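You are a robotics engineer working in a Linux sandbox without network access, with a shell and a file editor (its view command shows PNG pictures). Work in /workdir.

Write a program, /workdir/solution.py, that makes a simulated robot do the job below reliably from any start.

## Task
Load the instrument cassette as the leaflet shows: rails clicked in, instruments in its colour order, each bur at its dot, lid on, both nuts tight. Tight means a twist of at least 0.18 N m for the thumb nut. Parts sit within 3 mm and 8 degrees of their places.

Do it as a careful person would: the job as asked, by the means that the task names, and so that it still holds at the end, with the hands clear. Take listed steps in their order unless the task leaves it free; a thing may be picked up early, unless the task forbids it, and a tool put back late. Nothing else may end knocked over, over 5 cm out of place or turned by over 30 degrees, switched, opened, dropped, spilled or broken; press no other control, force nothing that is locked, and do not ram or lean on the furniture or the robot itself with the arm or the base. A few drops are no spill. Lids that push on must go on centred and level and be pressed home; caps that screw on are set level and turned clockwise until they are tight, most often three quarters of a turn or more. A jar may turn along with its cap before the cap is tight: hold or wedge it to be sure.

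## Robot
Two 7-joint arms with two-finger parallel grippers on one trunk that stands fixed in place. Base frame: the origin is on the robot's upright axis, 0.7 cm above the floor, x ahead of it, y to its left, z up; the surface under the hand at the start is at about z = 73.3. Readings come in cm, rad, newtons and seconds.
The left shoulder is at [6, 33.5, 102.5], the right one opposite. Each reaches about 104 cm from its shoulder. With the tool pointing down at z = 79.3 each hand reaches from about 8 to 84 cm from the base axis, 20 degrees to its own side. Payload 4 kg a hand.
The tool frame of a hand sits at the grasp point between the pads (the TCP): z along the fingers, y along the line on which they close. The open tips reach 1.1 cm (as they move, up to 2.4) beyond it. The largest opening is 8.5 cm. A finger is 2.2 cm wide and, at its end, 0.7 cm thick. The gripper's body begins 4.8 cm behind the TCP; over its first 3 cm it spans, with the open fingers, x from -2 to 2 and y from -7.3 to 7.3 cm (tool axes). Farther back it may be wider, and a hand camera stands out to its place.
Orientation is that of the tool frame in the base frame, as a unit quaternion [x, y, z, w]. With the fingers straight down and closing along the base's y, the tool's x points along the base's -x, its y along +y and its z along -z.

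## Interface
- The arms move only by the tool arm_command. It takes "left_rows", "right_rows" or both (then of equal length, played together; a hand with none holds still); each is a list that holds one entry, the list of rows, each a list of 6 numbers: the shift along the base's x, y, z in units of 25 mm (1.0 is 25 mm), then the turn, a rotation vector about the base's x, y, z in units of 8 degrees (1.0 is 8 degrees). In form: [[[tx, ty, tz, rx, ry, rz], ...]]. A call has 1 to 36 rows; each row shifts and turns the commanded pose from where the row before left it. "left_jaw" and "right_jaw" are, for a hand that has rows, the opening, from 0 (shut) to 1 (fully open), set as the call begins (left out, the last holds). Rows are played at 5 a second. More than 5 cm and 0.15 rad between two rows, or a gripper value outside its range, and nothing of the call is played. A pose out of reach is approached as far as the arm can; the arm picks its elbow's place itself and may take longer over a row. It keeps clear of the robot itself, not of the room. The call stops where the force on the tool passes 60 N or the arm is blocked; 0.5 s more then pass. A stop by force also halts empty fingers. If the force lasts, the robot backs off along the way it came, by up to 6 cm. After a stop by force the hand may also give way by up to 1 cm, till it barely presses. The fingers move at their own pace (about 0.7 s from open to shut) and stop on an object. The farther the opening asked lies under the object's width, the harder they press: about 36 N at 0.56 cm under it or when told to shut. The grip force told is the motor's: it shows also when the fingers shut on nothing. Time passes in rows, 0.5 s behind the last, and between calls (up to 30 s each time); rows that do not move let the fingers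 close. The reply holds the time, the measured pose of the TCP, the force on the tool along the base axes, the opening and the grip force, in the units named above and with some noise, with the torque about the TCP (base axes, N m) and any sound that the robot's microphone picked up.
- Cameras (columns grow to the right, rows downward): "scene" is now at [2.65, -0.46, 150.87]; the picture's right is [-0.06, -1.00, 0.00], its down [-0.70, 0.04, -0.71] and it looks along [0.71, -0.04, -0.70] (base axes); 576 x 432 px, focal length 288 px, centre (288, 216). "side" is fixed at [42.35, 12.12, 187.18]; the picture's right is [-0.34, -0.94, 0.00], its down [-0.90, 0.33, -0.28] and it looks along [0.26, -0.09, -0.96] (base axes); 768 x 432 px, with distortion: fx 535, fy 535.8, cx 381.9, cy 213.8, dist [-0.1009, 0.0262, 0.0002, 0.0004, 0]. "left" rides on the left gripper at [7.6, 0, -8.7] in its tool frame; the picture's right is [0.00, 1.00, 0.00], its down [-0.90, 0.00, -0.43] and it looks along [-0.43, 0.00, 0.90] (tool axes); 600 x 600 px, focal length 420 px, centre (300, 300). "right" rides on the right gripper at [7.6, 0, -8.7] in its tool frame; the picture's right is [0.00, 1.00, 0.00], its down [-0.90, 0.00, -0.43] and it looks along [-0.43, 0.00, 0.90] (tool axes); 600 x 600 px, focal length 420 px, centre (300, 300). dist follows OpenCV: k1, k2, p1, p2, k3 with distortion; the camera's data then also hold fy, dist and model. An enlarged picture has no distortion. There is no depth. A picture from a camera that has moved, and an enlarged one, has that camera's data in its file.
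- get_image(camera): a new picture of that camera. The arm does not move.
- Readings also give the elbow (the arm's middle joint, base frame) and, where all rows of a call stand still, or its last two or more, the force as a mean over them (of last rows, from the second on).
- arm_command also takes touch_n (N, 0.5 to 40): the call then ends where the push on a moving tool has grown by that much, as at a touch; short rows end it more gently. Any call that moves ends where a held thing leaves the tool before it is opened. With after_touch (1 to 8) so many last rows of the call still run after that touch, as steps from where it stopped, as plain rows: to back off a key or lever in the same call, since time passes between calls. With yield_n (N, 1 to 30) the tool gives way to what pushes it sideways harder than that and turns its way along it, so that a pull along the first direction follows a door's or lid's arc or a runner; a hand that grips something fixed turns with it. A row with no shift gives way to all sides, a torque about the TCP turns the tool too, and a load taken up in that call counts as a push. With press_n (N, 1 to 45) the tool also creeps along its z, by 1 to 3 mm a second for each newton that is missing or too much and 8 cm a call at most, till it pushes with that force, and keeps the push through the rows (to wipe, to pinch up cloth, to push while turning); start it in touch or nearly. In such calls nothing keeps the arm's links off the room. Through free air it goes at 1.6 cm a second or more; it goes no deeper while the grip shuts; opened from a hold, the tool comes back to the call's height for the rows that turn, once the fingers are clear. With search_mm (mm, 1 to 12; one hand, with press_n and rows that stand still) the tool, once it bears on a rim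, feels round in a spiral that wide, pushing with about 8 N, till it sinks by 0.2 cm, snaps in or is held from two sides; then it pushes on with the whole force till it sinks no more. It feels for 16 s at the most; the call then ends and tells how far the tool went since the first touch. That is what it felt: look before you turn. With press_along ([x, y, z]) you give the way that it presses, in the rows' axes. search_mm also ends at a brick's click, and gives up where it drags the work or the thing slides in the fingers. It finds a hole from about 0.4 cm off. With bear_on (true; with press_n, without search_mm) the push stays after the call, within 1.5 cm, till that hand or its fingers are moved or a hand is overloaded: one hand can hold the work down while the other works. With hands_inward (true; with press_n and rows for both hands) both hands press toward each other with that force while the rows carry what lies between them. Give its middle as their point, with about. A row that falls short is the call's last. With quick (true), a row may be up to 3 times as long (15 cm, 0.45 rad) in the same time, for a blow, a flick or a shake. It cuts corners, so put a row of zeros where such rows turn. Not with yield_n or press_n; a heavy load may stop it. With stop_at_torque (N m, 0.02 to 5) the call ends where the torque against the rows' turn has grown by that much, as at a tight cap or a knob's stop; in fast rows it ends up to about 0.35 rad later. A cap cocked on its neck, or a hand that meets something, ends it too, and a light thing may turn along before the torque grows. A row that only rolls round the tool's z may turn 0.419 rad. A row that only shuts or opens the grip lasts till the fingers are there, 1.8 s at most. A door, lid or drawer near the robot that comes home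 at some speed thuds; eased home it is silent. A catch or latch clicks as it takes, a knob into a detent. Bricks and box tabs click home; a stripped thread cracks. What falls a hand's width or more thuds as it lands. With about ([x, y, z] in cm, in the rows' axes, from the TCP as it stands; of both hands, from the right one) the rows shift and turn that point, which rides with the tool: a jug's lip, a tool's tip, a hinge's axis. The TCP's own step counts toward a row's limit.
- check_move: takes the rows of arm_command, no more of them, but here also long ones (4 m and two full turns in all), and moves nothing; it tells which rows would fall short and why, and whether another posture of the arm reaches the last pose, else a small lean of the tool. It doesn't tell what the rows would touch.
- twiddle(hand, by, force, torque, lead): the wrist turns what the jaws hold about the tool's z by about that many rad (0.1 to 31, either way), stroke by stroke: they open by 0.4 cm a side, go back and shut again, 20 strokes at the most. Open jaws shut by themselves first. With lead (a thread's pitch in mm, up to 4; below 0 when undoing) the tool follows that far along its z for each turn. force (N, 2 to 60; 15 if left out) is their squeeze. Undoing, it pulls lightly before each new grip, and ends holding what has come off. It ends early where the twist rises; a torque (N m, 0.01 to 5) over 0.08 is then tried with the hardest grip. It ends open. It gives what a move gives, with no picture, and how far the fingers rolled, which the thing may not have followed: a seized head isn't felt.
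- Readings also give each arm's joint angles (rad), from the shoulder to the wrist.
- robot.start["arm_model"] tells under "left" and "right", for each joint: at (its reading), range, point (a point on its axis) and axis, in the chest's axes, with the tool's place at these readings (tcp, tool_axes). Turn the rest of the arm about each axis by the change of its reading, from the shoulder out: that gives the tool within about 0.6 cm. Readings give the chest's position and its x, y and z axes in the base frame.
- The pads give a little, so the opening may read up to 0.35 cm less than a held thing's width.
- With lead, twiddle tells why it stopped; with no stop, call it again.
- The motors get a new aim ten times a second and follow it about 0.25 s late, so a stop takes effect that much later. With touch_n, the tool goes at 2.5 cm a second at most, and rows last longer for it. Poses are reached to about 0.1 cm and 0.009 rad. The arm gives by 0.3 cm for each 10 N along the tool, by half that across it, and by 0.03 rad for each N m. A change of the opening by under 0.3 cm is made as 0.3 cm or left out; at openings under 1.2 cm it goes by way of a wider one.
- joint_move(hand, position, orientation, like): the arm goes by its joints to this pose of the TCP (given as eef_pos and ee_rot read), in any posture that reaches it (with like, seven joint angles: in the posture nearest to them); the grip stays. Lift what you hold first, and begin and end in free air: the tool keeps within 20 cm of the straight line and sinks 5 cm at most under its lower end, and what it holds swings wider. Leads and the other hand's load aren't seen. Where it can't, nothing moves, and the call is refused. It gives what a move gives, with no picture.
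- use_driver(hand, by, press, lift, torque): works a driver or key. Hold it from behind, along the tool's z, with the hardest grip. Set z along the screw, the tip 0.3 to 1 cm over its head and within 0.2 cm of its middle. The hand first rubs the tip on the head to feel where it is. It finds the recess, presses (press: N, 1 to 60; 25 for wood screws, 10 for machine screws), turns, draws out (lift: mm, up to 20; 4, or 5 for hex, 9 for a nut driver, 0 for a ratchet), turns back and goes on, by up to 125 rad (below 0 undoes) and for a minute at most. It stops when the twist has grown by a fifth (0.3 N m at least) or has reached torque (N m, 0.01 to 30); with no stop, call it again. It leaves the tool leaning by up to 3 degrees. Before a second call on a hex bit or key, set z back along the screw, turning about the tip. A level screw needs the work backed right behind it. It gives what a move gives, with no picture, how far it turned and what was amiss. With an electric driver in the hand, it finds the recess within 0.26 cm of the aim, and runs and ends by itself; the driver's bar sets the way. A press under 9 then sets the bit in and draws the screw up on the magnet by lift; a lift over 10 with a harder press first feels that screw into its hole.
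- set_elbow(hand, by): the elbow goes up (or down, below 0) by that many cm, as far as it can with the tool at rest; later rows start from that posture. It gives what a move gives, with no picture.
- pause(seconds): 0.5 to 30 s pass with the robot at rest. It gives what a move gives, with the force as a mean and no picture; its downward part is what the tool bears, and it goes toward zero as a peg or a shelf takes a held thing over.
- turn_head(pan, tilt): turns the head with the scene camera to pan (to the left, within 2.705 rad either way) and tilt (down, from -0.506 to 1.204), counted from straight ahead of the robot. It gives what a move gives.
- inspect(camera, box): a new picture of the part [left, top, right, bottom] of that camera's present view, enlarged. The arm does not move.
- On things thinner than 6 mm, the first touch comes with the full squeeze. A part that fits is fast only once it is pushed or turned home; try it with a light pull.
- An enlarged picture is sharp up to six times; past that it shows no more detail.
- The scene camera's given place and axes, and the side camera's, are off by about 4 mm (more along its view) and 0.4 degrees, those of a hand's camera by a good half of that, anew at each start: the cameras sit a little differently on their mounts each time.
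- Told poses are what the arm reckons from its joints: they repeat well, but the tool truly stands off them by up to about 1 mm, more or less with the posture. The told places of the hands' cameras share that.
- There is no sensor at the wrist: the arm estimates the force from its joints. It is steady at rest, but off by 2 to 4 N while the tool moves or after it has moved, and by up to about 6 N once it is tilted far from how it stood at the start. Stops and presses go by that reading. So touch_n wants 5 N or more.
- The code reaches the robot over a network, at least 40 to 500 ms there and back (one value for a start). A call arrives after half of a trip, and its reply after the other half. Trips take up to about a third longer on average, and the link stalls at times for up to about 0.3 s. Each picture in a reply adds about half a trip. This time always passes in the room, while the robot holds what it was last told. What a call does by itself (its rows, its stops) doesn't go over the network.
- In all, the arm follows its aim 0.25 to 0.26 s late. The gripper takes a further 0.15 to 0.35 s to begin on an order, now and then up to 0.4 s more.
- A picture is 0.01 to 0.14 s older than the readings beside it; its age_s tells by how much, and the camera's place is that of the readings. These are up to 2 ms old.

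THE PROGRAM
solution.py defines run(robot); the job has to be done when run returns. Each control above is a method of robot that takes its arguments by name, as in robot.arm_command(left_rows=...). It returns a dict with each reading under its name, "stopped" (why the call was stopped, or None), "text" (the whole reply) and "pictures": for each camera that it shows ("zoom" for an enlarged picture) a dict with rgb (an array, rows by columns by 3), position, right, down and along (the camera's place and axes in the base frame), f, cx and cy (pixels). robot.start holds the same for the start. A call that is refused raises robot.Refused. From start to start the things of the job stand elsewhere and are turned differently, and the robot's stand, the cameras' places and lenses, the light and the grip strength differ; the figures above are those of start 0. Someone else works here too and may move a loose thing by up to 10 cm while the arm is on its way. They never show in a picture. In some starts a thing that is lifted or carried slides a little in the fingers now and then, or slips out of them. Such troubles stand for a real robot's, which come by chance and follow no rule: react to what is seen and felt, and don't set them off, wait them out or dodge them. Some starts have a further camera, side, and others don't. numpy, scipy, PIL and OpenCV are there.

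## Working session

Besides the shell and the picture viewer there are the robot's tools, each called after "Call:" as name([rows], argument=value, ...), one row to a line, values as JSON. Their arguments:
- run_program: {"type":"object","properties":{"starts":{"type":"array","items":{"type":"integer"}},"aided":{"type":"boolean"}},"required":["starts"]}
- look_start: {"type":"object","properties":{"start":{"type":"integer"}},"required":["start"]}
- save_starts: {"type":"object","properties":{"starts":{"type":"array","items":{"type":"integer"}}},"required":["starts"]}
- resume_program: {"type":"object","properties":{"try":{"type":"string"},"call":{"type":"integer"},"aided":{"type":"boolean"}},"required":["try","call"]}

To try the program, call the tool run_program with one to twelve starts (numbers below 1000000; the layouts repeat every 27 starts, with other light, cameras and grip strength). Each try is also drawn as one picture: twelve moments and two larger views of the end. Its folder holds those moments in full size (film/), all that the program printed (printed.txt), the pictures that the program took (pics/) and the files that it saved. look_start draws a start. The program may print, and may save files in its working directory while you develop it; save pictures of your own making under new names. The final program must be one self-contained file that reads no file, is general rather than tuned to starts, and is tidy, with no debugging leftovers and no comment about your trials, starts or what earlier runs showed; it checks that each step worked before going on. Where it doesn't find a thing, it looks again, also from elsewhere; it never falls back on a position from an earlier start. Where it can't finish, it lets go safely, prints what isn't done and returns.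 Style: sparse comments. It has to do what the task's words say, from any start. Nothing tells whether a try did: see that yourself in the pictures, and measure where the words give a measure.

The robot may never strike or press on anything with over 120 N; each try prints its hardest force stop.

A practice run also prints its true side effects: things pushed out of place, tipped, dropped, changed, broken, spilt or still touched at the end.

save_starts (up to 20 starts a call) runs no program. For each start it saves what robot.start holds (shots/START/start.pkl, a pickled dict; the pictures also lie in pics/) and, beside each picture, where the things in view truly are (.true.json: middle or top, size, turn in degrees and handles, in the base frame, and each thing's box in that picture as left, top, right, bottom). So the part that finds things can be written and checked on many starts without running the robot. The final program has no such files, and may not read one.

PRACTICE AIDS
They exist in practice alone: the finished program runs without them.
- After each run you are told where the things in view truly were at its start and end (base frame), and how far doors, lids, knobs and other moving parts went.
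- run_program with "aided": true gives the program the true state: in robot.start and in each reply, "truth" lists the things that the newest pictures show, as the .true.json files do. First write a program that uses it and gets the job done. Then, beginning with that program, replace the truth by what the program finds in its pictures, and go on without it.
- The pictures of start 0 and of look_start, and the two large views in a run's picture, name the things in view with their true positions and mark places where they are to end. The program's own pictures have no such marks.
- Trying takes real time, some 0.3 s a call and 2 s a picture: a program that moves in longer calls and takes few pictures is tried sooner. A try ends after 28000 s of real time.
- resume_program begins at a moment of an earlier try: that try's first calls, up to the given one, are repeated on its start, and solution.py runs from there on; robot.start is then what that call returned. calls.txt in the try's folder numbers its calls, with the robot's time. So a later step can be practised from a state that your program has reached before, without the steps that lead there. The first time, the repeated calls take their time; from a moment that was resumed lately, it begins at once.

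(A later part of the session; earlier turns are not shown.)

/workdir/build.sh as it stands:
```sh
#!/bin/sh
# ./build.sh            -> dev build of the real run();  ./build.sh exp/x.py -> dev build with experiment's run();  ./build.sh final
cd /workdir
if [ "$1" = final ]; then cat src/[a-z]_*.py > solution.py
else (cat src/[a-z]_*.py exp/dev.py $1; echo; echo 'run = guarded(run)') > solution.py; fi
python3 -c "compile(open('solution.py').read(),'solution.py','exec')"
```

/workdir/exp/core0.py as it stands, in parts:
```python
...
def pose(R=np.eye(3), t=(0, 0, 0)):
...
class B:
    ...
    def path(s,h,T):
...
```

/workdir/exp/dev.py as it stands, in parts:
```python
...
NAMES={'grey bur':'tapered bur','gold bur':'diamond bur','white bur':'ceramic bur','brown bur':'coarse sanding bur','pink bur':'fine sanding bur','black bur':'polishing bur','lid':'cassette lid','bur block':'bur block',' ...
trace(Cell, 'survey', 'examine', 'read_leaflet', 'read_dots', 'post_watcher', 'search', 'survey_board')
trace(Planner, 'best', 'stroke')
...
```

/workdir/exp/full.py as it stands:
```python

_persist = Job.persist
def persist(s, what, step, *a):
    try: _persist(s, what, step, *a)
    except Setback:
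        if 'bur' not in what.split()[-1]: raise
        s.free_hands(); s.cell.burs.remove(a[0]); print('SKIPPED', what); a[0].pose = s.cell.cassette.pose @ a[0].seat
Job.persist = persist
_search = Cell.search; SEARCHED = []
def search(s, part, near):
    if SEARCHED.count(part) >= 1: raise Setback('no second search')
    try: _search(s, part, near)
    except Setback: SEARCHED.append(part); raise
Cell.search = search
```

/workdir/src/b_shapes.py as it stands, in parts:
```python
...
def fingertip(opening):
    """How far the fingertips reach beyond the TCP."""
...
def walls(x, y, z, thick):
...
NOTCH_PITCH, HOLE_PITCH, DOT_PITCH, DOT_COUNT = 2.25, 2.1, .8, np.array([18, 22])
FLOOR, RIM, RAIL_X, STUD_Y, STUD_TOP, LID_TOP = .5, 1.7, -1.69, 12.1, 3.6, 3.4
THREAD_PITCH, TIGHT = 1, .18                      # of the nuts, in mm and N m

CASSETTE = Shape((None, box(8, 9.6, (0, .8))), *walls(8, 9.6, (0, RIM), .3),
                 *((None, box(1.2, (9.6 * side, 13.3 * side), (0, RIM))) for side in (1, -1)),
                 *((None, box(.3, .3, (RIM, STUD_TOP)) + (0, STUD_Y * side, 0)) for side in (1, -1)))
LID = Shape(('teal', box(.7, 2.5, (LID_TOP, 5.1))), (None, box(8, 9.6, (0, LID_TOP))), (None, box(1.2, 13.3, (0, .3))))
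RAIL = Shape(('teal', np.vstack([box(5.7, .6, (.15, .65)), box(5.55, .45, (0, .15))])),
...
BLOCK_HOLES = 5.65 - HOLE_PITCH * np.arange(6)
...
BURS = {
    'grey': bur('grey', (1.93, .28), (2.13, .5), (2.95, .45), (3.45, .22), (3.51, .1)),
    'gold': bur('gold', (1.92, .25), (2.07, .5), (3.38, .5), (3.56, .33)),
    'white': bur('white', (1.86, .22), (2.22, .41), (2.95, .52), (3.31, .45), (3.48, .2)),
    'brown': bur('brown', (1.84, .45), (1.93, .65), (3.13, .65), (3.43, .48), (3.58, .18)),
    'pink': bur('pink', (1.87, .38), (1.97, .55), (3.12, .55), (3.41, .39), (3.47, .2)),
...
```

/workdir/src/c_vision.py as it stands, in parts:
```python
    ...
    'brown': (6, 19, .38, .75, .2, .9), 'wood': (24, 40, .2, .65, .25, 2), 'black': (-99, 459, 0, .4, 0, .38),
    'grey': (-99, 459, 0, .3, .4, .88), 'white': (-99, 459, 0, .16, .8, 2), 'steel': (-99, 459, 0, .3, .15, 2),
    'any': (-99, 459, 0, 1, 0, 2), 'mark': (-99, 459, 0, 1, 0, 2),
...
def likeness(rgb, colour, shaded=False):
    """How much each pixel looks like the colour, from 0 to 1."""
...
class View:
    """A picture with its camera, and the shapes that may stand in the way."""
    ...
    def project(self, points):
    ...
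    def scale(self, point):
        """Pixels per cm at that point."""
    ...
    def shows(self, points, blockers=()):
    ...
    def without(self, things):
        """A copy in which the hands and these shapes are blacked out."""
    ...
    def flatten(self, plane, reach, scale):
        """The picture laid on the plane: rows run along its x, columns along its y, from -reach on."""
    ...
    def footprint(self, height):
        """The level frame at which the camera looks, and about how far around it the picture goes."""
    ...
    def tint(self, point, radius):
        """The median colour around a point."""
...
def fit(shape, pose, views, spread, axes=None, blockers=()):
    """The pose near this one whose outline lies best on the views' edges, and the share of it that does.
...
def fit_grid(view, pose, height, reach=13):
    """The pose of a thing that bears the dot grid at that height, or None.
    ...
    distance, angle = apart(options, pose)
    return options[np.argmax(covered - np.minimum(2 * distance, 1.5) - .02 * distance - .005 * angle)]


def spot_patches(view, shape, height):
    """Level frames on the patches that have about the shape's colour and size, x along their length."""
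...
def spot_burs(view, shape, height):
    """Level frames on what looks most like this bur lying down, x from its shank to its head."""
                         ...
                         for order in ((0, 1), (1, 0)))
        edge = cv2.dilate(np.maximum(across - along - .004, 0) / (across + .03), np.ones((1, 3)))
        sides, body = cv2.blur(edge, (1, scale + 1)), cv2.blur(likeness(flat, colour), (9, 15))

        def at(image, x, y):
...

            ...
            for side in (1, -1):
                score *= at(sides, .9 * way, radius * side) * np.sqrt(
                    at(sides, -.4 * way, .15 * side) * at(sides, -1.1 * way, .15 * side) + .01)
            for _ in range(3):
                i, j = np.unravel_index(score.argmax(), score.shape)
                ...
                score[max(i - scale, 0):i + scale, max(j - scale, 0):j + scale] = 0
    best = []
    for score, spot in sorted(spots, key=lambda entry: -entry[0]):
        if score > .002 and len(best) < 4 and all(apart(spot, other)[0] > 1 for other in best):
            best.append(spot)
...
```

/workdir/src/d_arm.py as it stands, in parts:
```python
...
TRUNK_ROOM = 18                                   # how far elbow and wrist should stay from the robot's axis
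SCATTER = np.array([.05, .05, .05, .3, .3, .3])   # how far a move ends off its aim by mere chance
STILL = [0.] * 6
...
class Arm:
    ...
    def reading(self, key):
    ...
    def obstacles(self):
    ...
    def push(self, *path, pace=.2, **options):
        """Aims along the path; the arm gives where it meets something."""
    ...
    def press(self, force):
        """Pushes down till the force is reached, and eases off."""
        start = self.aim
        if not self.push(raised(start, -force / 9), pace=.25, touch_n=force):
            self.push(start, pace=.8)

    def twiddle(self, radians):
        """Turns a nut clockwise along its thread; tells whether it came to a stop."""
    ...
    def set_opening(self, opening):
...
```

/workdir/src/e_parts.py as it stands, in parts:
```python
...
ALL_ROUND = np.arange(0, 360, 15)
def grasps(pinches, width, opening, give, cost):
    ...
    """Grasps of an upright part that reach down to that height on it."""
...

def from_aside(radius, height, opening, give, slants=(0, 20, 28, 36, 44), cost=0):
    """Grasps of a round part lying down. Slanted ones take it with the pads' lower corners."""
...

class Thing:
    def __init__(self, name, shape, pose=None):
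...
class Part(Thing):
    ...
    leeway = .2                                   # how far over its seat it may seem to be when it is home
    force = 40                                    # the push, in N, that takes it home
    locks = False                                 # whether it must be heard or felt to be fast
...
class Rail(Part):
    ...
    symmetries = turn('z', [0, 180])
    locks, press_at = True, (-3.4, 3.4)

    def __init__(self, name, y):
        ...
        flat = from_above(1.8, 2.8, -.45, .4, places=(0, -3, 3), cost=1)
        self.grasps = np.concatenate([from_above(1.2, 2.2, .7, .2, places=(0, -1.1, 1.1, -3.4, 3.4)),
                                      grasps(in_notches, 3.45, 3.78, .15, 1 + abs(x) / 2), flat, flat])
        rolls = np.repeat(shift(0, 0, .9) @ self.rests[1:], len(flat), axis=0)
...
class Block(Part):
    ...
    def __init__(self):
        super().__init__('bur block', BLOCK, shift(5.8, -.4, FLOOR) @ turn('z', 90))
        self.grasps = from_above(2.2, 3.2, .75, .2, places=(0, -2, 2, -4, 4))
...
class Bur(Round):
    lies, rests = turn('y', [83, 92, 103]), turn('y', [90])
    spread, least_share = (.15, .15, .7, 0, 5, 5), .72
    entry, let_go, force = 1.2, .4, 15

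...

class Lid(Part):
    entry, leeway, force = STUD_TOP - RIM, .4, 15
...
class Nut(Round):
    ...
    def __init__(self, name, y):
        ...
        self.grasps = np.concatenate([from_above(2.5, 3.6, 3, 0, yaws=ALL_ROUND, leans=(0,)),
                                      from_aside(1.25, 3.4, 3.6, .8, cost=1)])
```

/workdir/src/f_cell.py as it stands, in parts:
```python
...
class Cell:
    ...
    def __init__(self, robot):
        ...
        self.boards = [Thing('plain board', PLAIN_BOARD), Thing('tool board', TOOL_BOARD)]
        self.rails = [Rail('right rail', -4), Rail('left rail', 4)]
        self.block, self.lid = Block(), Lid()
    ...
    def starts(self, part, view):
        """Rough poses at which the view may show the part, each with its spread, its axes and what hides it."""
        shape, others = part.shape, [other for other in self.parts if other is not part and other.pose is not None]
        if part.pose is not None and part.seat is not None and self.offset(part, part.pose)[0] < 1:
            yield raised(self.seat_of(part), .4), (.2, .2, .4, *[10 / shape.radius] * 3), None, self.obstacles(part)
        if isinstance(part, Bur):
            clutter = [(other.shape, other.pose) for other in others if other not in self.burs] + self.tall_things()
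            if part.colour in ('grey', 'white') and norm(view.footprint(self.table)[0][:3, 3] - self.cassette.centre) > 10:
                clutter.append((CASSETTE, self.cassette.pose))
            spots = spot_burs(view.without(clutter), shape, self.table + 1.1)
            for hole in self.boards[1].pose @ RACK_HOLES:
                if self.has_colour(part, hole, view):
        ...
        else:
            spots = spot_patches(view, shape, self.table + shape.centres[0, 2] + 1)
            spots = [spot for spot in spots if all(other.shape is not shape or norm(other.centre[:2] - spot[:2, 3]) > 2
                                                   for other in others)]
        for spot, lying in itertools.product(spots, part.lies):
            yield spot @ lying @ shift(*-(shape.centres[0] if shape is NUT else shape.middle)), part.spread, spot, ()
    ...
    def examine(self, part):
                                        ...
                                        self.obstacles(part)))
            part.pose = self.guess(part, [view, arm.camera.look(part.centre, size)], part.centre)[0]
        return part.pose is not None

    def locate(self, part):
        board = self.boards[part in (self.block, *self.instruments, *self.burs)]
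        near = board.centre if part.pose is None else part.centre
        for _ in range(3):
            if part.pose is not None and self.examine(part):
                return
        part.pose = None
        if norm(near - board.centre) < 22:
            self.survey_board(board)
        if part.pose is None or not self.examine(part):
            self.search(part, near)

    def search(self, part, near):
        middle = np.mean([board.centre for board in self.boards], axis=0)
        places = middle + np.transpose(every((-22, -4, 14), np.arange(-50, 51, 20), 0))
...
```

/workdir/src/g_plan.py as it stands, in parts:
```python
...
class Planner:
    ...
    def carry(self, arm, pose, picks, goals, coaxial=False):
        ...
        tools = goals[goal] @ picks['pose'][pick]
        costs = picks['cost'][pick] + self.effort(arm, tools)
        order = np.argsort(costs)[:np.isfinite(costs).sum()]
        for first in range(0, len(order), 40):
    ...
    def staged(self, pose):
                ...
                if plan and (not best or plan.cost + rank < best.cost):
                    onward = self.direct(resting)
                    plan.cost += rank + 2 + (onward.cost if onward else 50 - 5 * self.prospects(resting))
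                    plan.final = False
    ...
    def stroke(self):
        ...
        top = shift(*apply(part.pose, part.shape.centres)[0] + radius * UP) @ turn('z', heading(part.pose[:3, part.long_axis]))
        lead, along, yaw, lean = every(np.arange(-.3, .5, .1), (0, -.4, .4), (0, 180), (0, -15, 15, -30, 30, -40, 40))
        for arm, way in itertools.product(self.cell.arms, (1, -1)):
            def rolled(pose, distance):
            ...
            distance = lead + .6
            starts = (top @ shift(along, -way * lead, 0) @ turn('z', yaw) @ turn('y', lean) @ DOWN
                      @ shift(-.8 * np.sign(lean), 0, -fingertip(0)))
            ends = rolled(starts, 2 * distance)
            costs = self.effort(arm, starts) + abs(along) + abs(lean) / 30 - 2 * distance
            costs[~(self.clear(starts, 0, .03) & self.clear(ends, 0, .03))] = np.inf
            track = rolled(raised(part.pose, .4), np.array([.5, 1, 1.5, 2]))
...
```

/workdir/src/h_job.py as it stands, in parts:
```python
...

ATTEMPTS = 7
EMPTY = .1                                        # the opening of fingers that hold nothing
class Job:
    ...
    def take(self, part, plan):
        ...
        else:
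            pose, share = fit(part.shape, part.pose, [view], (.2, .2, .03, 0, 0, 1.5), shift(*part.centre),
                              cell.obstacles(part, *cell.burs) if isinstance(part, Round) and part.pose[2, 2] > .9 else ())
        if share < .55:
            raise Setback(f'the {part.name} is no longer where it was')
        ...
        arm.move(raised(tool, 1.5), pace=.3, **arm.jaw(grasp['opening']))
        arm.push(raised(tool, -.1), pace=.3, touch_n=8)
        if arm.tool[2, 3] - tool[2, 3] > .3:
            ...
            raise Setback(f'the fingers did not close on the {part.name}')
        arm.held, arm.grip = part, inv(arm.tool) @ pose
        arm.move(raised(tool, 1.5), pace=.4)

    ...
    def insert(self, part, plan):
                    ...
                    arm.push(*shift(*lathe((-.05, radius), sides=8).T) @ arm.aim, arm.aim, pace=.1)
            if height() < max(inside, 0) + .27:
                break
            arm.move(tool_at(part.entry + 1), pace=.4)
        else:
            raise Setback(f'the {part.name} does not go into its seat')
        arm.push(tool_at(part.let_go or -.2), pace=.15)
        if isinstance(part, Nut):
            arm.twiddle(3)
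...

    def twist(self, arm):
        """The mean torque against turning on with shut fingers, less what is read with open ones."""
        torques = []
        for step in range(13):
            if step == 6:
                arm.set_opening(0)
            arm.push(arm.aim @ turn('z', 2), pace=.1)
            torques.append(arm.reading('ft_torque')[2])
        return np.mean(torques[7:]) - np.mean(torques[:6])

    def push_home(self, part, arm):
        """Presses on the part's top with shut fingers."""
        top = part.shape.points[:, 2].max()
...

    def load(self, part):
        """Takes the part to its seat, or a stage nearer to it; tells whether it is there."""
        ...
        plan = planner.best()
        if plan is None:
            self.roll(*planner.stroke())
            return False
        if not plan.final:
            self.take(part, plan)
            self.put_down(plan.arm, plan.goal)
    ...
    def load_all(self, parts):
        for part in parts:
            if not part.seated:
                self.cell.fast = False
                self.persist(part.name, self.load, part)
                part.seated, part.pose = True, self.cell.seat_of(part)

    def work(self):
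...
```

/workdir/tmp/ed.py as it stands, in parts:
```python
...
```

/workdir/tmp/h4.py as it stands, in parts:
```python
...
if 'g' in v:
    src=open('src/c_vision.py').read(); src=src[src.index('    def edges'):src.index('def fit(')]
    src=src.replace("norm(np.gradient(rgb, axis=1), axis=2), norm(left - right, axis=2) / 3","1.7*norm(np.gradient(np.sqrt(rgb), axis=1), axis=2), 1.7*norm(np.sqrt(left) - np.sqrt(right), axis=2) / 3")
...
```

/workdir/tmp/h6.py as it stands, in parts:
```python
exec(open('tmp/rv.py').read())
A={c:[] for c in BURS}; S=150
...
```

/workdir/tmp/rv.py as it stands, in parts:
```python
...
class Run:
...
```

```bash
cd /workdir && python3 - <<'E'
import sys; sys.path.insert(0,'tmp')
from ed import *
cut('src/b_shapes.py','CASSETTE = Shape(','LID = Shape(','''BLOCK_X, BLOCK_Y, RAIL_Y = 5.8, -.4, 4
CASSETTE_RIM = Shape(*walls(8, 9.6, (0, RIM), .3),
                     *((None, box(1.2, (9.6 * side, 13.3 * side), (0, RIM))) for side in (1, -1)),
                     *((None, box(.3, .3, (RIM, STUD_TOP)) + (0, STUD_Y * side, 0)) for side in (1, -1)))
CASSETTE = Shape((None, box(8, 9.6, (0, FLOOR))), (None, box(1.4, 7, (0, .8)) + (BLOCK_X, BLOCK_Y, 0)),
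                 *((None, box(6, .9, (0, .8)) + (RAIL_X, y, 0)) for y in (RAIL_Y, -RAIL_Y)), *CASSETTE_RIM.pieces)
''')
ed('src/b_shapes.py','''FLOOR, RIM, RAIL_X, STUD_Y, STUD_TOP, LID_TOP = .5, 1.7, -1.69, 12.1, 3.6, 3.4
''','''FLOOR, RIM, STUD_TOP, LID_TOP = .5, 1.7, 3.6, 3.4
RAIL_X, RAIL_Y, BLOCK_X, BLOCK_Y, STUD_Y = -1.69, 4, 5.8, -.4, 12.1
''','BLOCK_X, BLOCK_Y, RAIL_Y = 5.8, -.4, 4\nCASSETTE_RIM','CASSETTE_RIM')
ed('src/e_parts.py','shift(5.8, -.4, FLOOR)','shift(BLOCK_X, BLOCK_Y, FLOOR)',
"    force = 40                                    # the push","    dip = .1                                      # how much deeper than their grasp the fingers aim\n    force = 40                                    # the push",
"    locks, press_at = True, (-3.4, 3.4)","    force, locks, press_at = 47, True, (-3.4, 3.4)",
"    entry, let_go, force = 1.2, .4, 15","    entry, let_go, dip, force = 1.2, .4, .22, 15")
cut('src/e_parts.py','def from_aside(','class Thing','''def from_aside(radius, height, opening, give, slants=(0, 20, 28, 36, 44), slide=.62, cost=0):
    """Grasps of a round part lying down. Slanted ones take it with the pads' lower corners."""
    roll, way, slant = every(ALL_ROUND, (1, -1), np.union1d(slants, np.negative(slants)))
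    slide = slide * way * np.sign(slant)
    depth = (radius - (1.1 - abs(slide)) * abs(np.sin(np.radians(slant)))) / np.cos(np.radians(slant))
    pinches = shift(0, 0, height) @ turn('z', roll) @ turn('y', way * (90 - slant)) @ DOWN @ shift(slide, 0, depth)
    return grasps(pinches, 2 * radius, opening, give, cost + (slant / 50) ** 2)


''')
cut('src/e_parts.py','        self.grasps = np.concatenate([\n            from_above(2 * radius','class Lid','''        by_its_shank = np.concatenate([from_aside(.15, height, 1.25, .06, (0, 8, 20), cost=2) for height in (.5, 1.2)])
        pad_ends = apply(by_its_shank['pose'], box(1.1, 0, fingertip(.3) - np.array([0, .7])))[..., 2].max(1)
        self.grasps = np.concatenate([
            from_above(2 * radius, 2 * radius + 1, 2, .3, yaws=ALL_ROUND),
            from_aside(radius, widest, 2 * radius + 1, .3),
            from_aside(radius, widest, 2 * radius + .4, .3, cost=1),
            *(from_aside(radius, widest + off, 2 * radius + .4, .3, (0,), cost=1.5) for off in (-.8, .8)),
            by_its_shank[pad_ends < 1.8],
            grasps(by_its_ends, 3.5, 4.3, .3, 3 + abs(slide))])


''')
ed('src/e_parts.py','from_aside(1.25, 3.4, 3.6, .8, cost=1)','from_aside(1.25, 3.4, 3.6, .8, slide=0, cost=1)')
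ed('src/f_cell.py',"Rail('right rail', -4), Rail('left rail', 4)","Rail('right rail', -RAIL_Y), Rail('left rail', RAIL_Y)",
"""            if part.colour in ('grey', 'white') and norm(view.footprint(self.table)[0][:3, 3] - self.cassette.centre) > 10:
                clutter.append((CASSETTE, self.cassette.pose))
""","""            if part.colour in ('grey', 'white'):
                clutter.append((CASSETTE_RIM, self.cassette.pose))
""")
ed('src/c_vision.py','- .02 * distance - .005 * angle)]','- .3 * distance - .05 * angle)]')
ed('src/d_arm.py','''        start = self.aim
        if not self.push(raised(start, -force / 9), pace=.25, touch_n=force):
''','''        start = self.aim
        if force > TOUCH_LIMIT:
            self.push(raised(start, (TOUCH_LIMIT - force) / STIFFNESS))
        if not self.push(raised(start, -1.4 * force / STIFFNESS), pace=.25, touch_n=min(force, TOUCH_LIMIT)):
''','SCATTER = ','STIFFNESS, TOUCH_LIMIT = 13, 40                   # N per cm pushed down, and the most N that a call can wait for\nSCATTER = ')
ed('src/g_plan.py',"        costs = picks['cost'][pick] + self.effort(arm, tools)\n","        costs = picks['cost'][pick] + self.effort(arm, tools) + 5 * np.maximum(0, arm.side * tools[:, 1, 2]) ** 2\n",
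"        lead, along, yaw, lean = every(np.arange(-.3, .5, .1), (0, -.4, .4), (0, 180), (0, -15, 15, -30, 30, -40, 40))\n",
"        lead, along, tilt, yaw, lean = every(np.arange(-.3, .5, .1), (0, -.4, .4), (0, -10, 10, -20, 20), (0, 180),\n                                             (0, -15, 15, -30, 30, -40, 40))\n",
"""            starts = (top @ shift(along, -way * lead, 0) @ turn('z', yaw) @ turn('y', lean) @ DOWN
                      @ shift(-.8 * np.sign(lean), 0, -fingertip(0)))
""","""            starts = (top @ turn('x', tilt) @ shift(along, -way * lead, 0) @ turn('z', yaw) @ turn('y', lean) @ DOWN
                      @ shift(-.8 * np.sign(lean), 0, -fingertip(0)))
""",
"""            costs = self.effort(arm, starts) + abs(along) + abs(lean) / 30 - 2 * distance
""","""            costs = np.maximum(self.effort(arm, starts), self.effort(arm, ends))
            costs += abs(along) + abs(tilt) / 10 + abs(lean) / 30 - 2 * distance
""")
ed('src/h_job.py','ATTEMPTS = 7','ATTEMPTS = 15',
"""            pose, share = fit(part.shape, part.pose, [view], (.2, .2, .03, 0, 0, 1.5), shift(*part.centre),
                              cell.obstacles(part, *cell.burs) if isinstance(part, Round) and part.pose[2, 2] > .9 else ())
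""","""            pose, share = fit(part.shape, part.pose, [view], (.2, .2, .03, 0, 0, 1.5), shift(*part.centre),
                              [(shape, raised(pose, -.2)) for shape, pose in cell.obstacles(part)])
""",
"arm.push(raised(tool, -.1), pace=.3, touch_n=8)","arm.push(raised(tool, -part.dip), pace=.3, touch_n=8)",
"""        arm.held, arm.grip = part, inv(arm.tool) @ pose
""","""        x, _, z = (inv(arm.tool) @ tool)[:3, 3]
        arm.held, arm.grip = part, shift(x, 0, z) @ inv(grasp['pose'])
""",
"""            if height() < max(inside, 0) + .27:
                break
""","""            if height() < max(inside, 0) + .27:
                arm.push(tool_at(part.let_go or -.2), pace=.15)
                if not isinstance(part, Bur) or height() < part.let_go + .3:
                    break
""",
"""        arm.push(tool_at(part.let_go or -.2), pace=.15)
        if isinstance(part, Nut):""","        if isinstance(part, Nut):",
"""        if plan is None:
            self.roll(*planner.stroke())
            return False
""","""        if plan is None:
            if not self.make_room(part):
                self.roll(*planner.stroke())
            return False
""",
"    def load(self, part):",'''    def make_room(self, part):
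        """Lays aside a loose neighbour that keeps the fingers from the part; tells whether there was one."""
        cell = self.cell
        gaps = {other: part.shape.gap(part.pose[None], other.shape, other.pose)[0] for other in cell.parts
                if other is not part and other.pose is not None and (other in cell.instruments or not other.seated)}
        for other in sorted((other for other in gaps if gaps[other] < 1.2), key=gaps.get):
            cell.locate(other)
            plan = Planner(cell, other).staged(other.pose)
            if plan:
                other.seated = False
                self.take(other, plan)
                self.put_down(plan.arm, plan.goal)
                return True
        return False

    def load(self, part):''',
"""        for part in parts:
            if not part.seated:
                self.cell.fast = False
                self.persist(part.name, self.load, part)
                part.seated, part.pose = True, self.cell.seat_of(part)
""","""        while part := next((part for part in parts if not part.seated), None):
            self.cell.fast = False
            self.persist(part.name, self.load, part)
            part.seated, part.pose = True, self.cell.seat_of(part)
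""")
cut('src/h_job.py','    def twist(self, arm):','    def push_home','''    def twist(self, arm):
        """The torque that shut fingers keep up while they turn past one lobe, less what is read with open ones."""
        def torques(steps):
            for _ in range(steps):
                arm.push(arm.aim @ turn('z', 2), pace=.1)
                yield arm.reading('ft_torque')[2]

        idle = np.mean([*torques(7)])
        arm.set_opening(0)
        return np.convolve([*torques(18)], np.ones(6) / 6, 'valid').max() - idle

''')
ed('src/g_plan.py',"                    onward = self.direct(resting)\n","                    onward = plan if part.seat is None else self.direct(resting)\n")
E
cat > tmp/a1.py <<'E'
exec(open('tmp/rv.py').read())
R=Run('015_start9'); f=R.F[745]; print(vec(inv(f['pose'])@fit_grid(R.view(f['views'][0]),f['pose'],f['grid'])))
class Rb: start=pickle.load(open('shots/17/start.pkl','rb'))
R=Run('015_start17'); c=Cell(Rb); c.cassette.pose=levelled(R.F[455]['out']); c.table=c.cassette.pose[2,3]
c.boards[1].pose=[f for f in R.F if 'shape' in f and len(f['shape'])>10 and f['shape'][0][0]=='wood'][-1]['out'][0]
for p in c.instruments: p.seat=shift(-1.69+NOTCH_PITCH*(2-['orange','purple','green','yellow','red'].index(p.colour)),0,FLOOR+1.15)@turn('z',90)
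for p in c.parts[:8]: p.pose=c.cassette.pose@p.seat
for ids in ([124],[125],[126],[127,128],[129],[130,131]):
    for b in (c.burs[0],c.burs[2]):
        P,m=c.guess(b,[R.view(i) for i in ids],np.array([49,4,74])); print(ids,b.name,None if P is None else apply(P,[b.shape.middle]),round(m,2))
b=c.burs[3]; b.seat=c.block.seat@shift(BLOCK_HOLES[3],0,.3); c.boards[0].pose=shift(60,35,c.table)
b.pose=c.guess(b,[R.view(254),R.view(255)],np.array([81,-24,75]))[0]; pl=Planner(c,b); t=time.time(); print(b.centre,pl.best(),[vec(x) for x in pl.stroke()[1:]],time.time()-t)
E
python3 tmp/a1.py
```

```text
[-0.05 -0.09 -0.01 -0.17  0.06  0.14]
[124] grey bur [[49.89  5.8  75.34]] 0.82
[124] white bur [[52.33 -1.06 76.15]] 0.83
[125] grey bur None 0
[125] white bur None 0
[126] grey bur [[60.19  6.17 75.34]] 0.7
[126] white bur [[51.22  7.09 75.26]] 0.79
[127, 128] grey bur None 0
[127, 128] white bur None 0
[129] grey bur None 0
[129] white bur None 0
[130, 131] grey bur None 0
[130, 131] white bur None 0
[ 81.7  -24.62  75.27] None [array([ 80.69, -23.94,  78.22, 170.  ,   0.  , 104.58]), array([ 82.62, -23.43,  78.22, 170.  ,   0.  , 104.58])] 0.973517656326294
```

```bash
cd /workdir && sed -i '/^for ids in/,$d' tmp/a1.py && cat >> tmp/a1.py <<'E'
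ims=[]; b=c.burs[0]
for i in (124,125,128,130):
    v=R.view(i); clutter=[(o.shape,o.pose) for o in c.parts[:8]]+[(CASSETTE_RIM,c.cassette.pose)]
    w=v.without(clutter); sp=spot_burs(w,b.shape,c.table+1.1)
    im=draw(w,[(b.shape,s@turn('y',90)@shift(*-b.shape.middle)) for s in sp]); ims.append(cv2.resize(im,(400,400),interpolation=cv2.INTER_AREA))
    ims.append(cv2.resize(cv2.cvtColor(np.uint8(255*likeness(w.rgb,'grey')),8),(400,400)))
    P,sh=fit(b.shape,R.F[513]['out'][0]@shift(0,0,3.5)@turn('x',180),[v],b.spread); print(sh,v.tint(apply(P,b.shape.centres)[0],.4),v.tint(apply(P,b.shape.centres)[0]+(-2,0,0),.4))
mont(ims,'tmp/o.png',4)
E
python3 tmp/a1.py
```

```text
[-0.05 -0.09 -0.01 -0.17  0.06  0.14]
0.92718464 [[[0.85 0.85 0.9 ]]] [[[1. 1. 1.]]]
0.95906806 [[[0.78 0.79 0.83]]] [[[0. 0. 0.]]]
0.49066937 [[[0.67 0.67 0.67]]] [[[1.13 1.12 1.12]]]
0.9466565 [[[0.79 0.79 0.83]]] [[[1.06 1.05 1.03]]]
```

View /workdir/tmp/o.png

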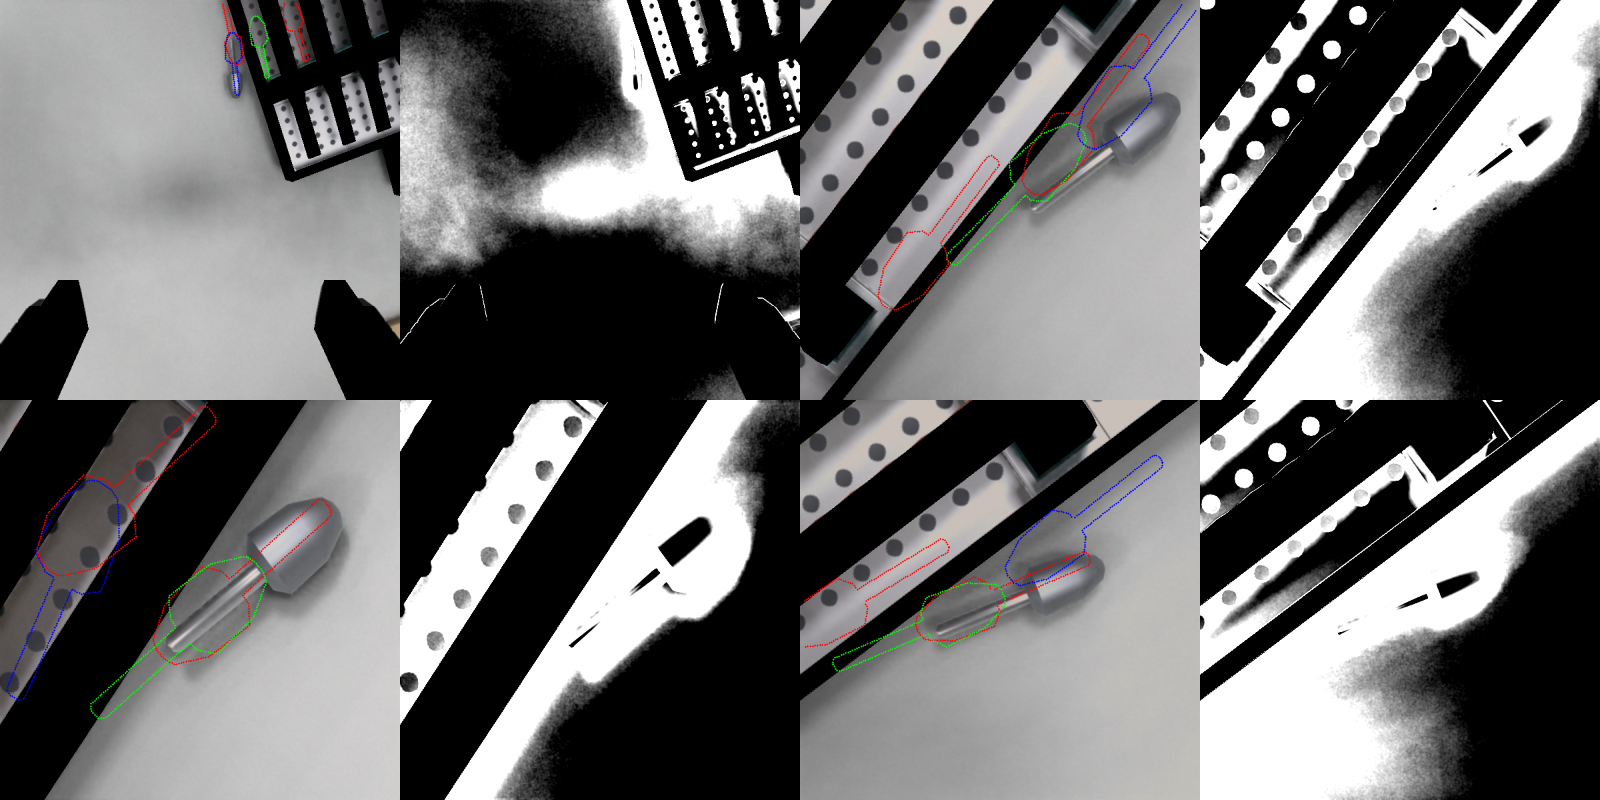

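```bash
cd /workdir && sed -i '/^ims=\[\]; b=/,$d' tmp/a1.py && cp tmp/a1.py tmp/s1.py && cat >> tmp/s1.py <<'E'
C=[]; b=c.burs[0]; clutter=[(o.shape,o.pose) for o in c.parts[:8]]+[(CASSETTE_RIM,c.cassette.pose)]
def pk(v): return dict(pose=v.pose,focal=v.focal,centre=v.centre,rgb=np.float16(v.rgb),blockers=[])
for i in range(124,132):
    v=R.view(i); P,sh=fit(b.shape,R.F[513]['out'][0]@shift(0,0,3.5)@turn('x',180),[R.view(127),R.view(128)],b.spread)
    C.append((f'H{i}','grey',pk(v.without(clutter)),P,c.table))
for s in (1,3,6,9,13,16,17,19,20):
    R=Run(f'015_start{s}'); best={}; z=R.truth()['instrument cassette'][0]['foot_top_z'][0]
    for k,f in enumerate(R.F):
        if 'shape' in f and f['shape'][0][0] in BURS and tuple(f['spread'])==Bur.spread:
            col=f['shape'][0][0]; key=(f['views'][0]['id'],col); t=R.truth(f['call']).get(NAMES[col+' bur']) if f['out'][1]>.8 else None
            if t and norm(apply(f['out'][0],[BURS[col].middle])[0,:2]-t[0]['centre'][:2])<.6 and f['out'][1]>best.get(key,(0,0))[0]: best[key]=(f['out'][1],k)
    for (i,col),(_,k) in best.items():
        if col in('grey','white') or i<13: C.append((f'{s}V{i}',col,pk(R.view(i).without([])),R.F[k]['out'][0],z))
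pickle.dump(C,open('tmp/spots.pkl','wb')); print(len(C))
E
python3 tmp/s1.py; cat > tmp/s2.py <<'E'
exec(open('tmp/rv.py').read())
out=[];t=time.time()
for n,col,d,P,z in pickle.load(open('tmp/spots.pkl','rb')):
    v=View.__new__(View); v.__dict__.update(d); v.rgb=np.float32(v.rgb); m=apply(P,[BURS[col].middle])
    sp=spot_burs(v,BURS[col],z+1.1)
    r=[i for i,s in enumerate(sp) if norm(v.project(m)-v.project([s[:3,3]]))/v.scale(m[0])<.45 and s[:3,0]@P[:3,2]>.9]
    if not r or r[0]>0: out.append(f'{n}{col[:3]}:{r[0] if r else "X"}')
print(len(out),*out,round(time.time()-t))
E
python3 tmp/s2.py; python3 - <<'E'
import sys; sys.path.insert(0,'tmp')
from ed import *
ed('src/c_vision.py',"""        edge = cv2.dilate(np.maximum(across - along - .004, 0) / (across + .03), np.ones((1, 3)))
        sides, body = cv2.blur(edge, (1, scale + 1)), cv2.blur(likeness(flat, colour), (9, 15))
""","""        sides = cv2.blur(cv2.dilate(np.maximum(across - along - .004, 0) / (across + .03), np.ones((1, 3))), (1, 17))
        ends = cv2.blur(cv2.dilate(np.maximum(along - .4 * across - .004, 0) / (along + .03), np.ones((5, 1))), (5, 1))
        body = cv2.blur(likeness(flat, colour), (9, 15))
""","""                score *= at(sides, .9 * way, radius * side) * np.sqrt(
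                    at(sides, -.4 * way, .15 * side) * at(sides, -1.1 * way, .15 * side) + .01)
""","""                shank = at(sides, -.4 * way, .15 * side) * at(sides, -1.1 * way, .15 * side)
                head = at(ends, .2 * way, .3 * side) * at(ends, 1.65 * way, .15 * side)
                score *= at(sides, .9 * way, radius * side) * np.sqrt((shank + .01) * (head + .02))
""","score > .002 and len(best) < 4","score > .0002 and len(best) < 4","'grey': (-99, 459, 0, .3, .4, .88)","'grey': (-99, 459, 0, .3, .4, 1)")
E
python3 tmp/s2.py
```

```text
[-0.05 -0.09 -0.01 -0.17  0.06  0.14]
105
21 H124gre:X H125gre:X H126gre:X H127gre:X H128gre:X H129gre:X H130gre:X H131gre:X 1V10gre:1 3V10gre:3 6V11bro:1 9V10gre:1 9V11gol:2 9V11bla:1 13V10gre:X 13V161gre:1 13V163gre:1 17V10gre:1 17V115gre:1 17V129gre:X 17V132gre:1 30
10 H124gre:2 H126gre:X H128gre:X H129gre:X 3V10gre:1 6V11bro:1 9V11bla:1 17V10gre:X 17V129gre:X 17V132gre:X 34
```

```bash
cd /workdir && python3 - <<'E'
import sys; sys.path.insert(0,'tmp')
from ed import *
cut('src/c_vision.py',"    best = []\n",None,"""    least, best = max(.0002, .1 * max(score for score, _ in spots)), []
    for score, spot in sorted(spots, key=lambda entry: -entry[0]):
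        if score > least and len(best) < 8 and all(np.greater(apart(spot, other), (1, 60)).any() for other in best):
            best.append(spot)
    return best
""")
E
python3 tmp/s2.py; cp src/c_vision.py tmp/c_keep.py; sed -i 's/np.sqrt((shank + .01) \* (head + .02))/np.sqrt((shank + .01) * (head + .005))/' src/c_vision.py; python3 tmp/s2.py
```

```text
10 H124gre:2 H126gre:X H128gre:X H129gre:5 3V10gre:1 6V11bro:1 9V11bla:1 17V10gre:X 17V129gre:X 17V132gre:X 34
10 H124gre:2 H126gre:X H128gre:X H129gre:5 3V10gre:1 6V11bro:1 9V11bla:1 17V10gre:X 17V129gre:X 17V132gre:X 33
```

```bash
cd /workdir && cp tmp/c_keep.py src/c_vision.py && cat > tmp/s3.py <<'E'
exec(open('tmp/rv.py').read())
ims=[]
for n,col,d,P,z in pickle.load(open('tmp/spots.pkl','rb')):
    if n in('H126','H129','17V10','H124') and col=='grey':
        v=View.__new__(View); v.__dict__.update(d); v.rgb=np.float32(v.rgb); m=apply(P,[BURS[col].middle])[0]
        pl=shift(*m)@turn('z',heading(P[:3,2])); flat=v.flatten(pl,3,16)
        along, across = (np.sqrt(cv2.transform(cv2.Sobel(flat, -1, *order, scale=1 / 8) ** 2, np.ones((1, 3)))) for order in ((0, 1), (1, 0)))
        sides = cv2.dilate(np.maximum(across - along - .004, 0) / (across + .03), np.ones((1, 3)))
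        ends = cv2.blur(cv2.dilate(np.maximum(along - .4 * across - .004, 0) / (along + .03), np.ones((5, 1))), (5, 1))
        g=lambda a:np.dstack([a]*3)
        ims.append(cv2.resize(np.uint8(np.clip(np.hstack([flat[...,::-1]*.8,g(sides),g(ends),g(likeness(flat,col))]),0,1)*255),None,fx=2,fy=2,interpolation=0))
mont(ims,'tmp/o.png',2)
E
python3 tmp/s3.py
```

```text
(no output)
```

View /workdir/tmp/o.png

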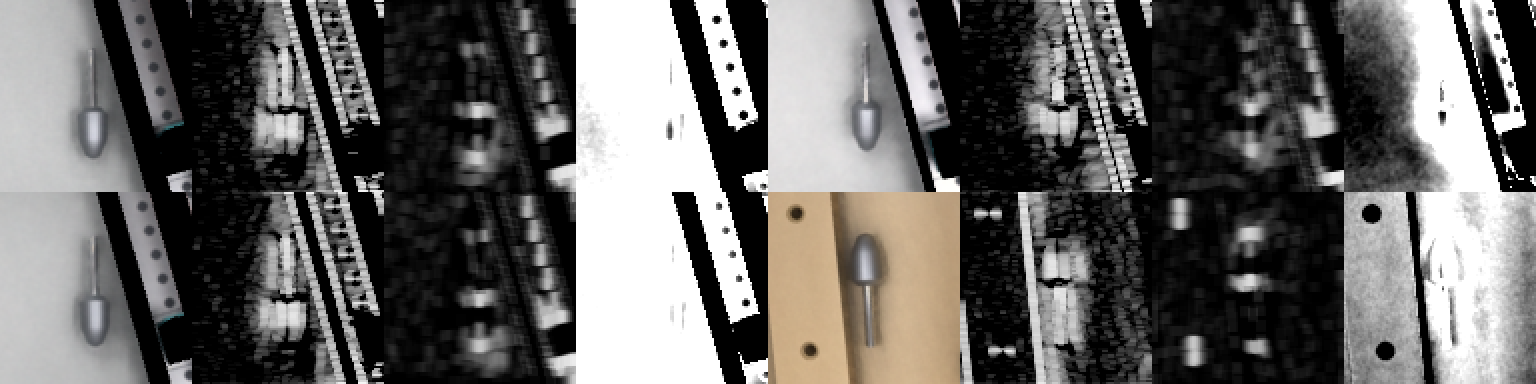

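```bash
cd /workdir && python3 - <<'E'
import sys; sys.path.insert(0,'tmp')
from ed import *
cut('src/f_cell.py',"            clutter = [(other.shape","            for hole in self.boards[1]","""            spots = spot_burs(view.without(self.obstacles(*self.boards, *self.burs)), shape, self.table + 1.1)
            if view.shows(apply(self.cassette.pose, lathe((RIM, 0), (RIM, 6)))).any():
                spots += spot_burs(view.without(self.tall_things()), shape, self.table + RIM)
""")
ed('src/f_cell.py',"""        shape, others = part.shape, [other for other in self.parts if other is not part and other.pose is not None]
""","""        shape = part.shape
""","""            spots = spot_patches(view, shape, self.table + shape.centres[0, 2] + 1)
            spots = [spot for spot in spots if all(other.shape is not shape or norm(other.centre[:2] - spot[:2, 3]) > 2
                                                   for other in others)]
""","""            twins = [other for other in self.parts if other is not part and other.shape is shape and other.pose is not None]
            spots = [spot for spot in spot_patches(view, shape, self.table + shape.centres[0, 2] + 1)
                     if all(norm(twin.centre[:2] - spot[:2, 3]) > 2 for twin in twins)]
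""")
E
cat >> tmp/a1.py <<'E'
for ids in ([124],[125],[126],[127,128],[129],[130,131]):
    for b in (c.burs[0],c.burs[2],c.burs[1],c.burs[3]):
        t=time.time(); P,m=c.guess(b,[R.view(i) for i in ids],np.array([49,4,74])); print(ids,b.name,None if P is None else apply(P,[b.shape.middle]),round(m,2),round(time.time()-t))
E
python3 tmp/a1.py | grep -v None & ./build.sh final; timeout 500 python3 tmp/f2.py; wait
```

```text
[-0.05 -0.09 -0.01 -0.17  0.06  0.14]
[124] grey bur [[49.33  4.   74.52]] 0.98 2
[124] white bur [[51.36 -0.64 75.67]] 0.85 2
[125] grey bur [[49.4   3.98 74.65]] 0.98 2
[125] white bur [[51.13  4.86 76.59]] 0.75 2
[125] gold bur [[54.24  7.1  74.87]] 0.74 0
[126] grey bur [[49.43  4.05 74.79]] 0.96 3
[126] white bur [[49.39  4.08 74.2 ]] 0.89 3
[126] gold bur [[53.84 12.15 74.15]] 0.8 2
[127, 128] grey bur [[49.38  3.97 74.34]] 0.99 9
[129] grey bur [[49.22  3.9  75.31]] 0.95 3
[129] white bur [[54.73 -0.87 75.67]] 0.86 2
[129] gold bur [[54.37  2.78 75.6 ]] 0.78 3
[130, 131] grey bur [[49.4   3.94 74.33]] 0.98 10
0 .      .      .      p.     p.     .      .      p.     4
1 .      .      rs.    .      s.     .      .      .      6
2 .      .      rp.    s.     .      .      .      s.     9
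3 .      p.     p.     .      .      s.     .      .      4
4 .      .      p.     p.     .      p.     .      .      7
5 .      .      s.     .      p.     .      .      r.     7
6 .      .      .      p.     p.     p.     p.     .      8
7 .      .      .      p.     .      s.     s.     .      4
8 .      .      .      p.     .      rrrrrr rp.    .      15
9 .      .      p.     p.     .      .      .      .      5
10 .      .      .      s.     .      .      p.     .      3
11 p.     .      .      .      p.     .      .      s.     4
12 .      .      s.     p.     .      .      p.     .      4
13 .      .      .      e.     p.     r.     e.     .      6
14 p.     .      .      p.     s.     p.     .      .      4
15 .      .      s.     p.     .      .      .      rre.   6
16 p.     p.     p.     .      s.     .      .      .      3
17 .      .      s.     .      p.     s.     rp.    s.     8
18 p.     .      .      p.     .      p.     p.     .      5
19 .      .      rs.    p.     e.     p.     .      p.     8
20 p.     p.     .      rp.    s.     e.     s.     .      7
21 .      .      .      s.     .      .      .      p.     3
22 p.     p.     .      s.     .      s.     s.     .      6
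23 .      p.     .      .      .      s.     p.     p.     5
24 .      .      .      p.     r.     s.     s.     p.     7
25 p.     .      .      p.     .      s.     e.     .      5
26 p.     .      s.     s.     .      .      .      .      4
```

```bash
cd /workdir && cat > tmp/s4.py <<'E'
exec(open('tmp/rv.py').read())
cv2.setNumThreads(1)
O=[]
for s in sys.argv[1:]:
    R=Run(f'015_start{s}'); best={}
    for k,f in enumerate(R.F):
        if 'shape' in f and f['shape'][0][0] in BURS and tuple(f['spread']) in (Bur.spread,(.2,.2,.1,1,1,0),(.2,.2,.03,0,0,1.5),(.1,.1,.25,1.5,1.5,.5)):
            col=f['shape'][0][0]; key=(f['views'][-1]['id'],col); t=R.truth(f['call']).get(NAMES[col+' bur']) if f['out'][1]>.6 else None
            if t and norm(apply(f['out'][0],[BURS[col].middle])[0,:2]-t[0]['centre'][:2])<.6 and f['out'][1]>best.get(key,(0,0))[0]: best[key]=(f['out'][1],k,t[0])
    for (i,col),(old,k,t) in best.items():
        a=R.args(k); a['shape']=BURS[col]; P,sh=max((fit(**a) for _ in a['views']),key=lambda r:r[1])
        O.append((round(float(sh),2),round(float(old),2),f"{s}V{i}{col[:3]}",len(a['views']),a['spread'][2],round(apply(P,[BURS[col].middle])[0,2]-t['centre'][2],2)))
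O.sort(); print(len(O),*[f'{o[2]}/{o[3]}/{o[4]}:{o[1]}>{o[0]}' for o in O[:14]])
z=np.array([o[5] for o in O if o[3]==2 and o[4]==.7]); print(z.mean(),z.std(),np.sort(z)[[0,1,2,-3,-2,-1]])
E
OMP_NUM_THREADS=1 python3 tmp/s4.py 1 3 6 9 & OMP_NUM_THREADS=1 python3 tmp/s4.py 13 16 17 19 20; wait
```

```text
215 1V10bla/1/0.7:0.62>0.6 1V136gol/1/0.03:0.73>0.67 6V124gre/2/0.25:0.62>0.69 6V154whi/2/0.25:0.68>0.69 6V294gol/2/0.25:0.74>0.71 3V155gol/2/0.25:0.65>0.72 3V242gol/2/0.25:0.74>0.74 9V236gol/2/0.25:0.75>0.75 1V133gol/1/0.1:0.82>0.76 6V139gol/1/0.25:0.77>0.77 1V145gol/2/0.25:0.78>0.78 3V189pin/1/0.03:0.72>0.8 1V229gol/2/0.25:0.77>0.81 3V158whi/1/0.03:0.81>0.85
-0.10631578947368421 0.09655707482137672 [-0.33 -0.31 -0.26  0.03  0.03  0.06]
292 17V128gre/2/0.7:0.71>0.66 17V137gre/2/0.7:0.71>0.67 17V332gol/2/0.25:0.66>0.68 20V199pin/1/0.03:0.74>0.74 13V274gol/2/0.25:0.71>0.75 17V136gre/1/0.7:0.78>0.75 19V230gol/2/0.25:0.74>0.76 17V10gre/1/0.7:0.8>0.76 17V129gre/1/0.7:0.8>0.77 16V123gre/1/0.7:0.92>0.77 17V127gre/1/0.7:0.79>0.78 13V181gol/2/0.25:0.74>0.79 20V161gol/2/0.25:0.77>0.79 17V241gol/2/0.25:0.75>0.8
-0.047 0.10339038363683262 [-0.33 -0.26 -0.24  0.18  0.2   0.28]
```

```bash
cd /workdir && python3 - <<'E'
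import sys; sys.path.insert(0,'tmp')
from ed import *
ed('src/e_parts.py','(.15, .15, .7, 0, 5, 5), .72','(.15, .15, .7, 0, 5, 5), .74')
ed('src/f_cell.py',"""            part.pose = self.guess(part, [view, arm.camera.look(part.centre, size)], part.centre)[0]
        return part.pose is not None
""","""            part.pose = self.guess(part, [view, arm.camera.look(part.centre, size)], part.centre)[0]
            if part.pose is None:
                return False
        self.settle(part, view.eye)
        return True

    def settle(self, part, eye):
        \"\"\"Moves the part along the line of sight onto the table or a board, if it nearly lies on one.\"\"\"
        points, ray = apply(part.pose, part.shape.points), eye - part.centre
        ground = np.full(len(points), self.table)
        for board in self.boards:
            *outline, half_height = board.shape.halves[0]
            ground += 2 * half_height * (abs(apply(inv(board.pose), points)[:, :2]) + .3 < outline).all(1)
        sunk = (ground - points[:, 2]).max()
        if -.3 < sunk < .5:
            part.pose = shift(*sunk * ray / ray[2]) @ part.pose
""")
ed('exp/dev.py',"'survey_board')","'survey_board', 'settle')")
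E
sed -i "s/'survey_board', 'settle')/'survey_board')/" exp/dev.py
./build.sh exp/full.py && echo ok; cat tmp/sum.py
```

```text
ok
# one line per start: per part: seconds, events
import sys,re,glob
for d in sorted(glob.glob(f'/workdir/runs/{sys.argv[1]}*'),key=lambda d:int(d.split('start')[1])):
    out=[];cur=None;t=0;t0=0;ev=[]
    def flush():
        if cur: out.append(f"{cur}:{t-t0}[{' '.join(ev)}]")
    last=''
    for l in open(d+'/out.txt'):
        m=re.match(r' *#(\d+) (\d+)s',l)
        if m: t=int(m[2]); n=m[1]
        m=re.match(r' *> load (.*)',l)
        if m:
            w=m[1].split(); nm=w[0][:3]+(w[1][0].upper() if len(w)>1 else '')
            if nm!=cur: flush();cur=nm;t0=t;ev=[]
        m=re.search(r'heard: (\w+)',l)
        if m: ev.append({'snap':'*'}.get(m[1],m[1]))
        m=re.match(r' *< check (\S+)',l)
        if m: ev.append(m[1].replace('0.','.'))
        m=re.match(r' *< twist (\S+)',l)
        if m: ev.append('tw'+m[1].replace('0.','.'))
        m=re.match(r' *> (put_down|push_home|roll|set_aside|search|tighten)\b',l)
        if m: ev.append(m[1][:4].upper().strip('_'))
        if '!! Setback' in l and '!! Setback' not in last: ev.append(f'!#{n}'+re.sub(r'the |stopped in row.*?: ','',l.split('Setback')[1])[:34].rstrip()+'!')
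        if 'Traceback' in l: ev.append('CRASH')
        last=l
    flush(); print('==',d.split('/')[-1],t,' '.join(out))
```

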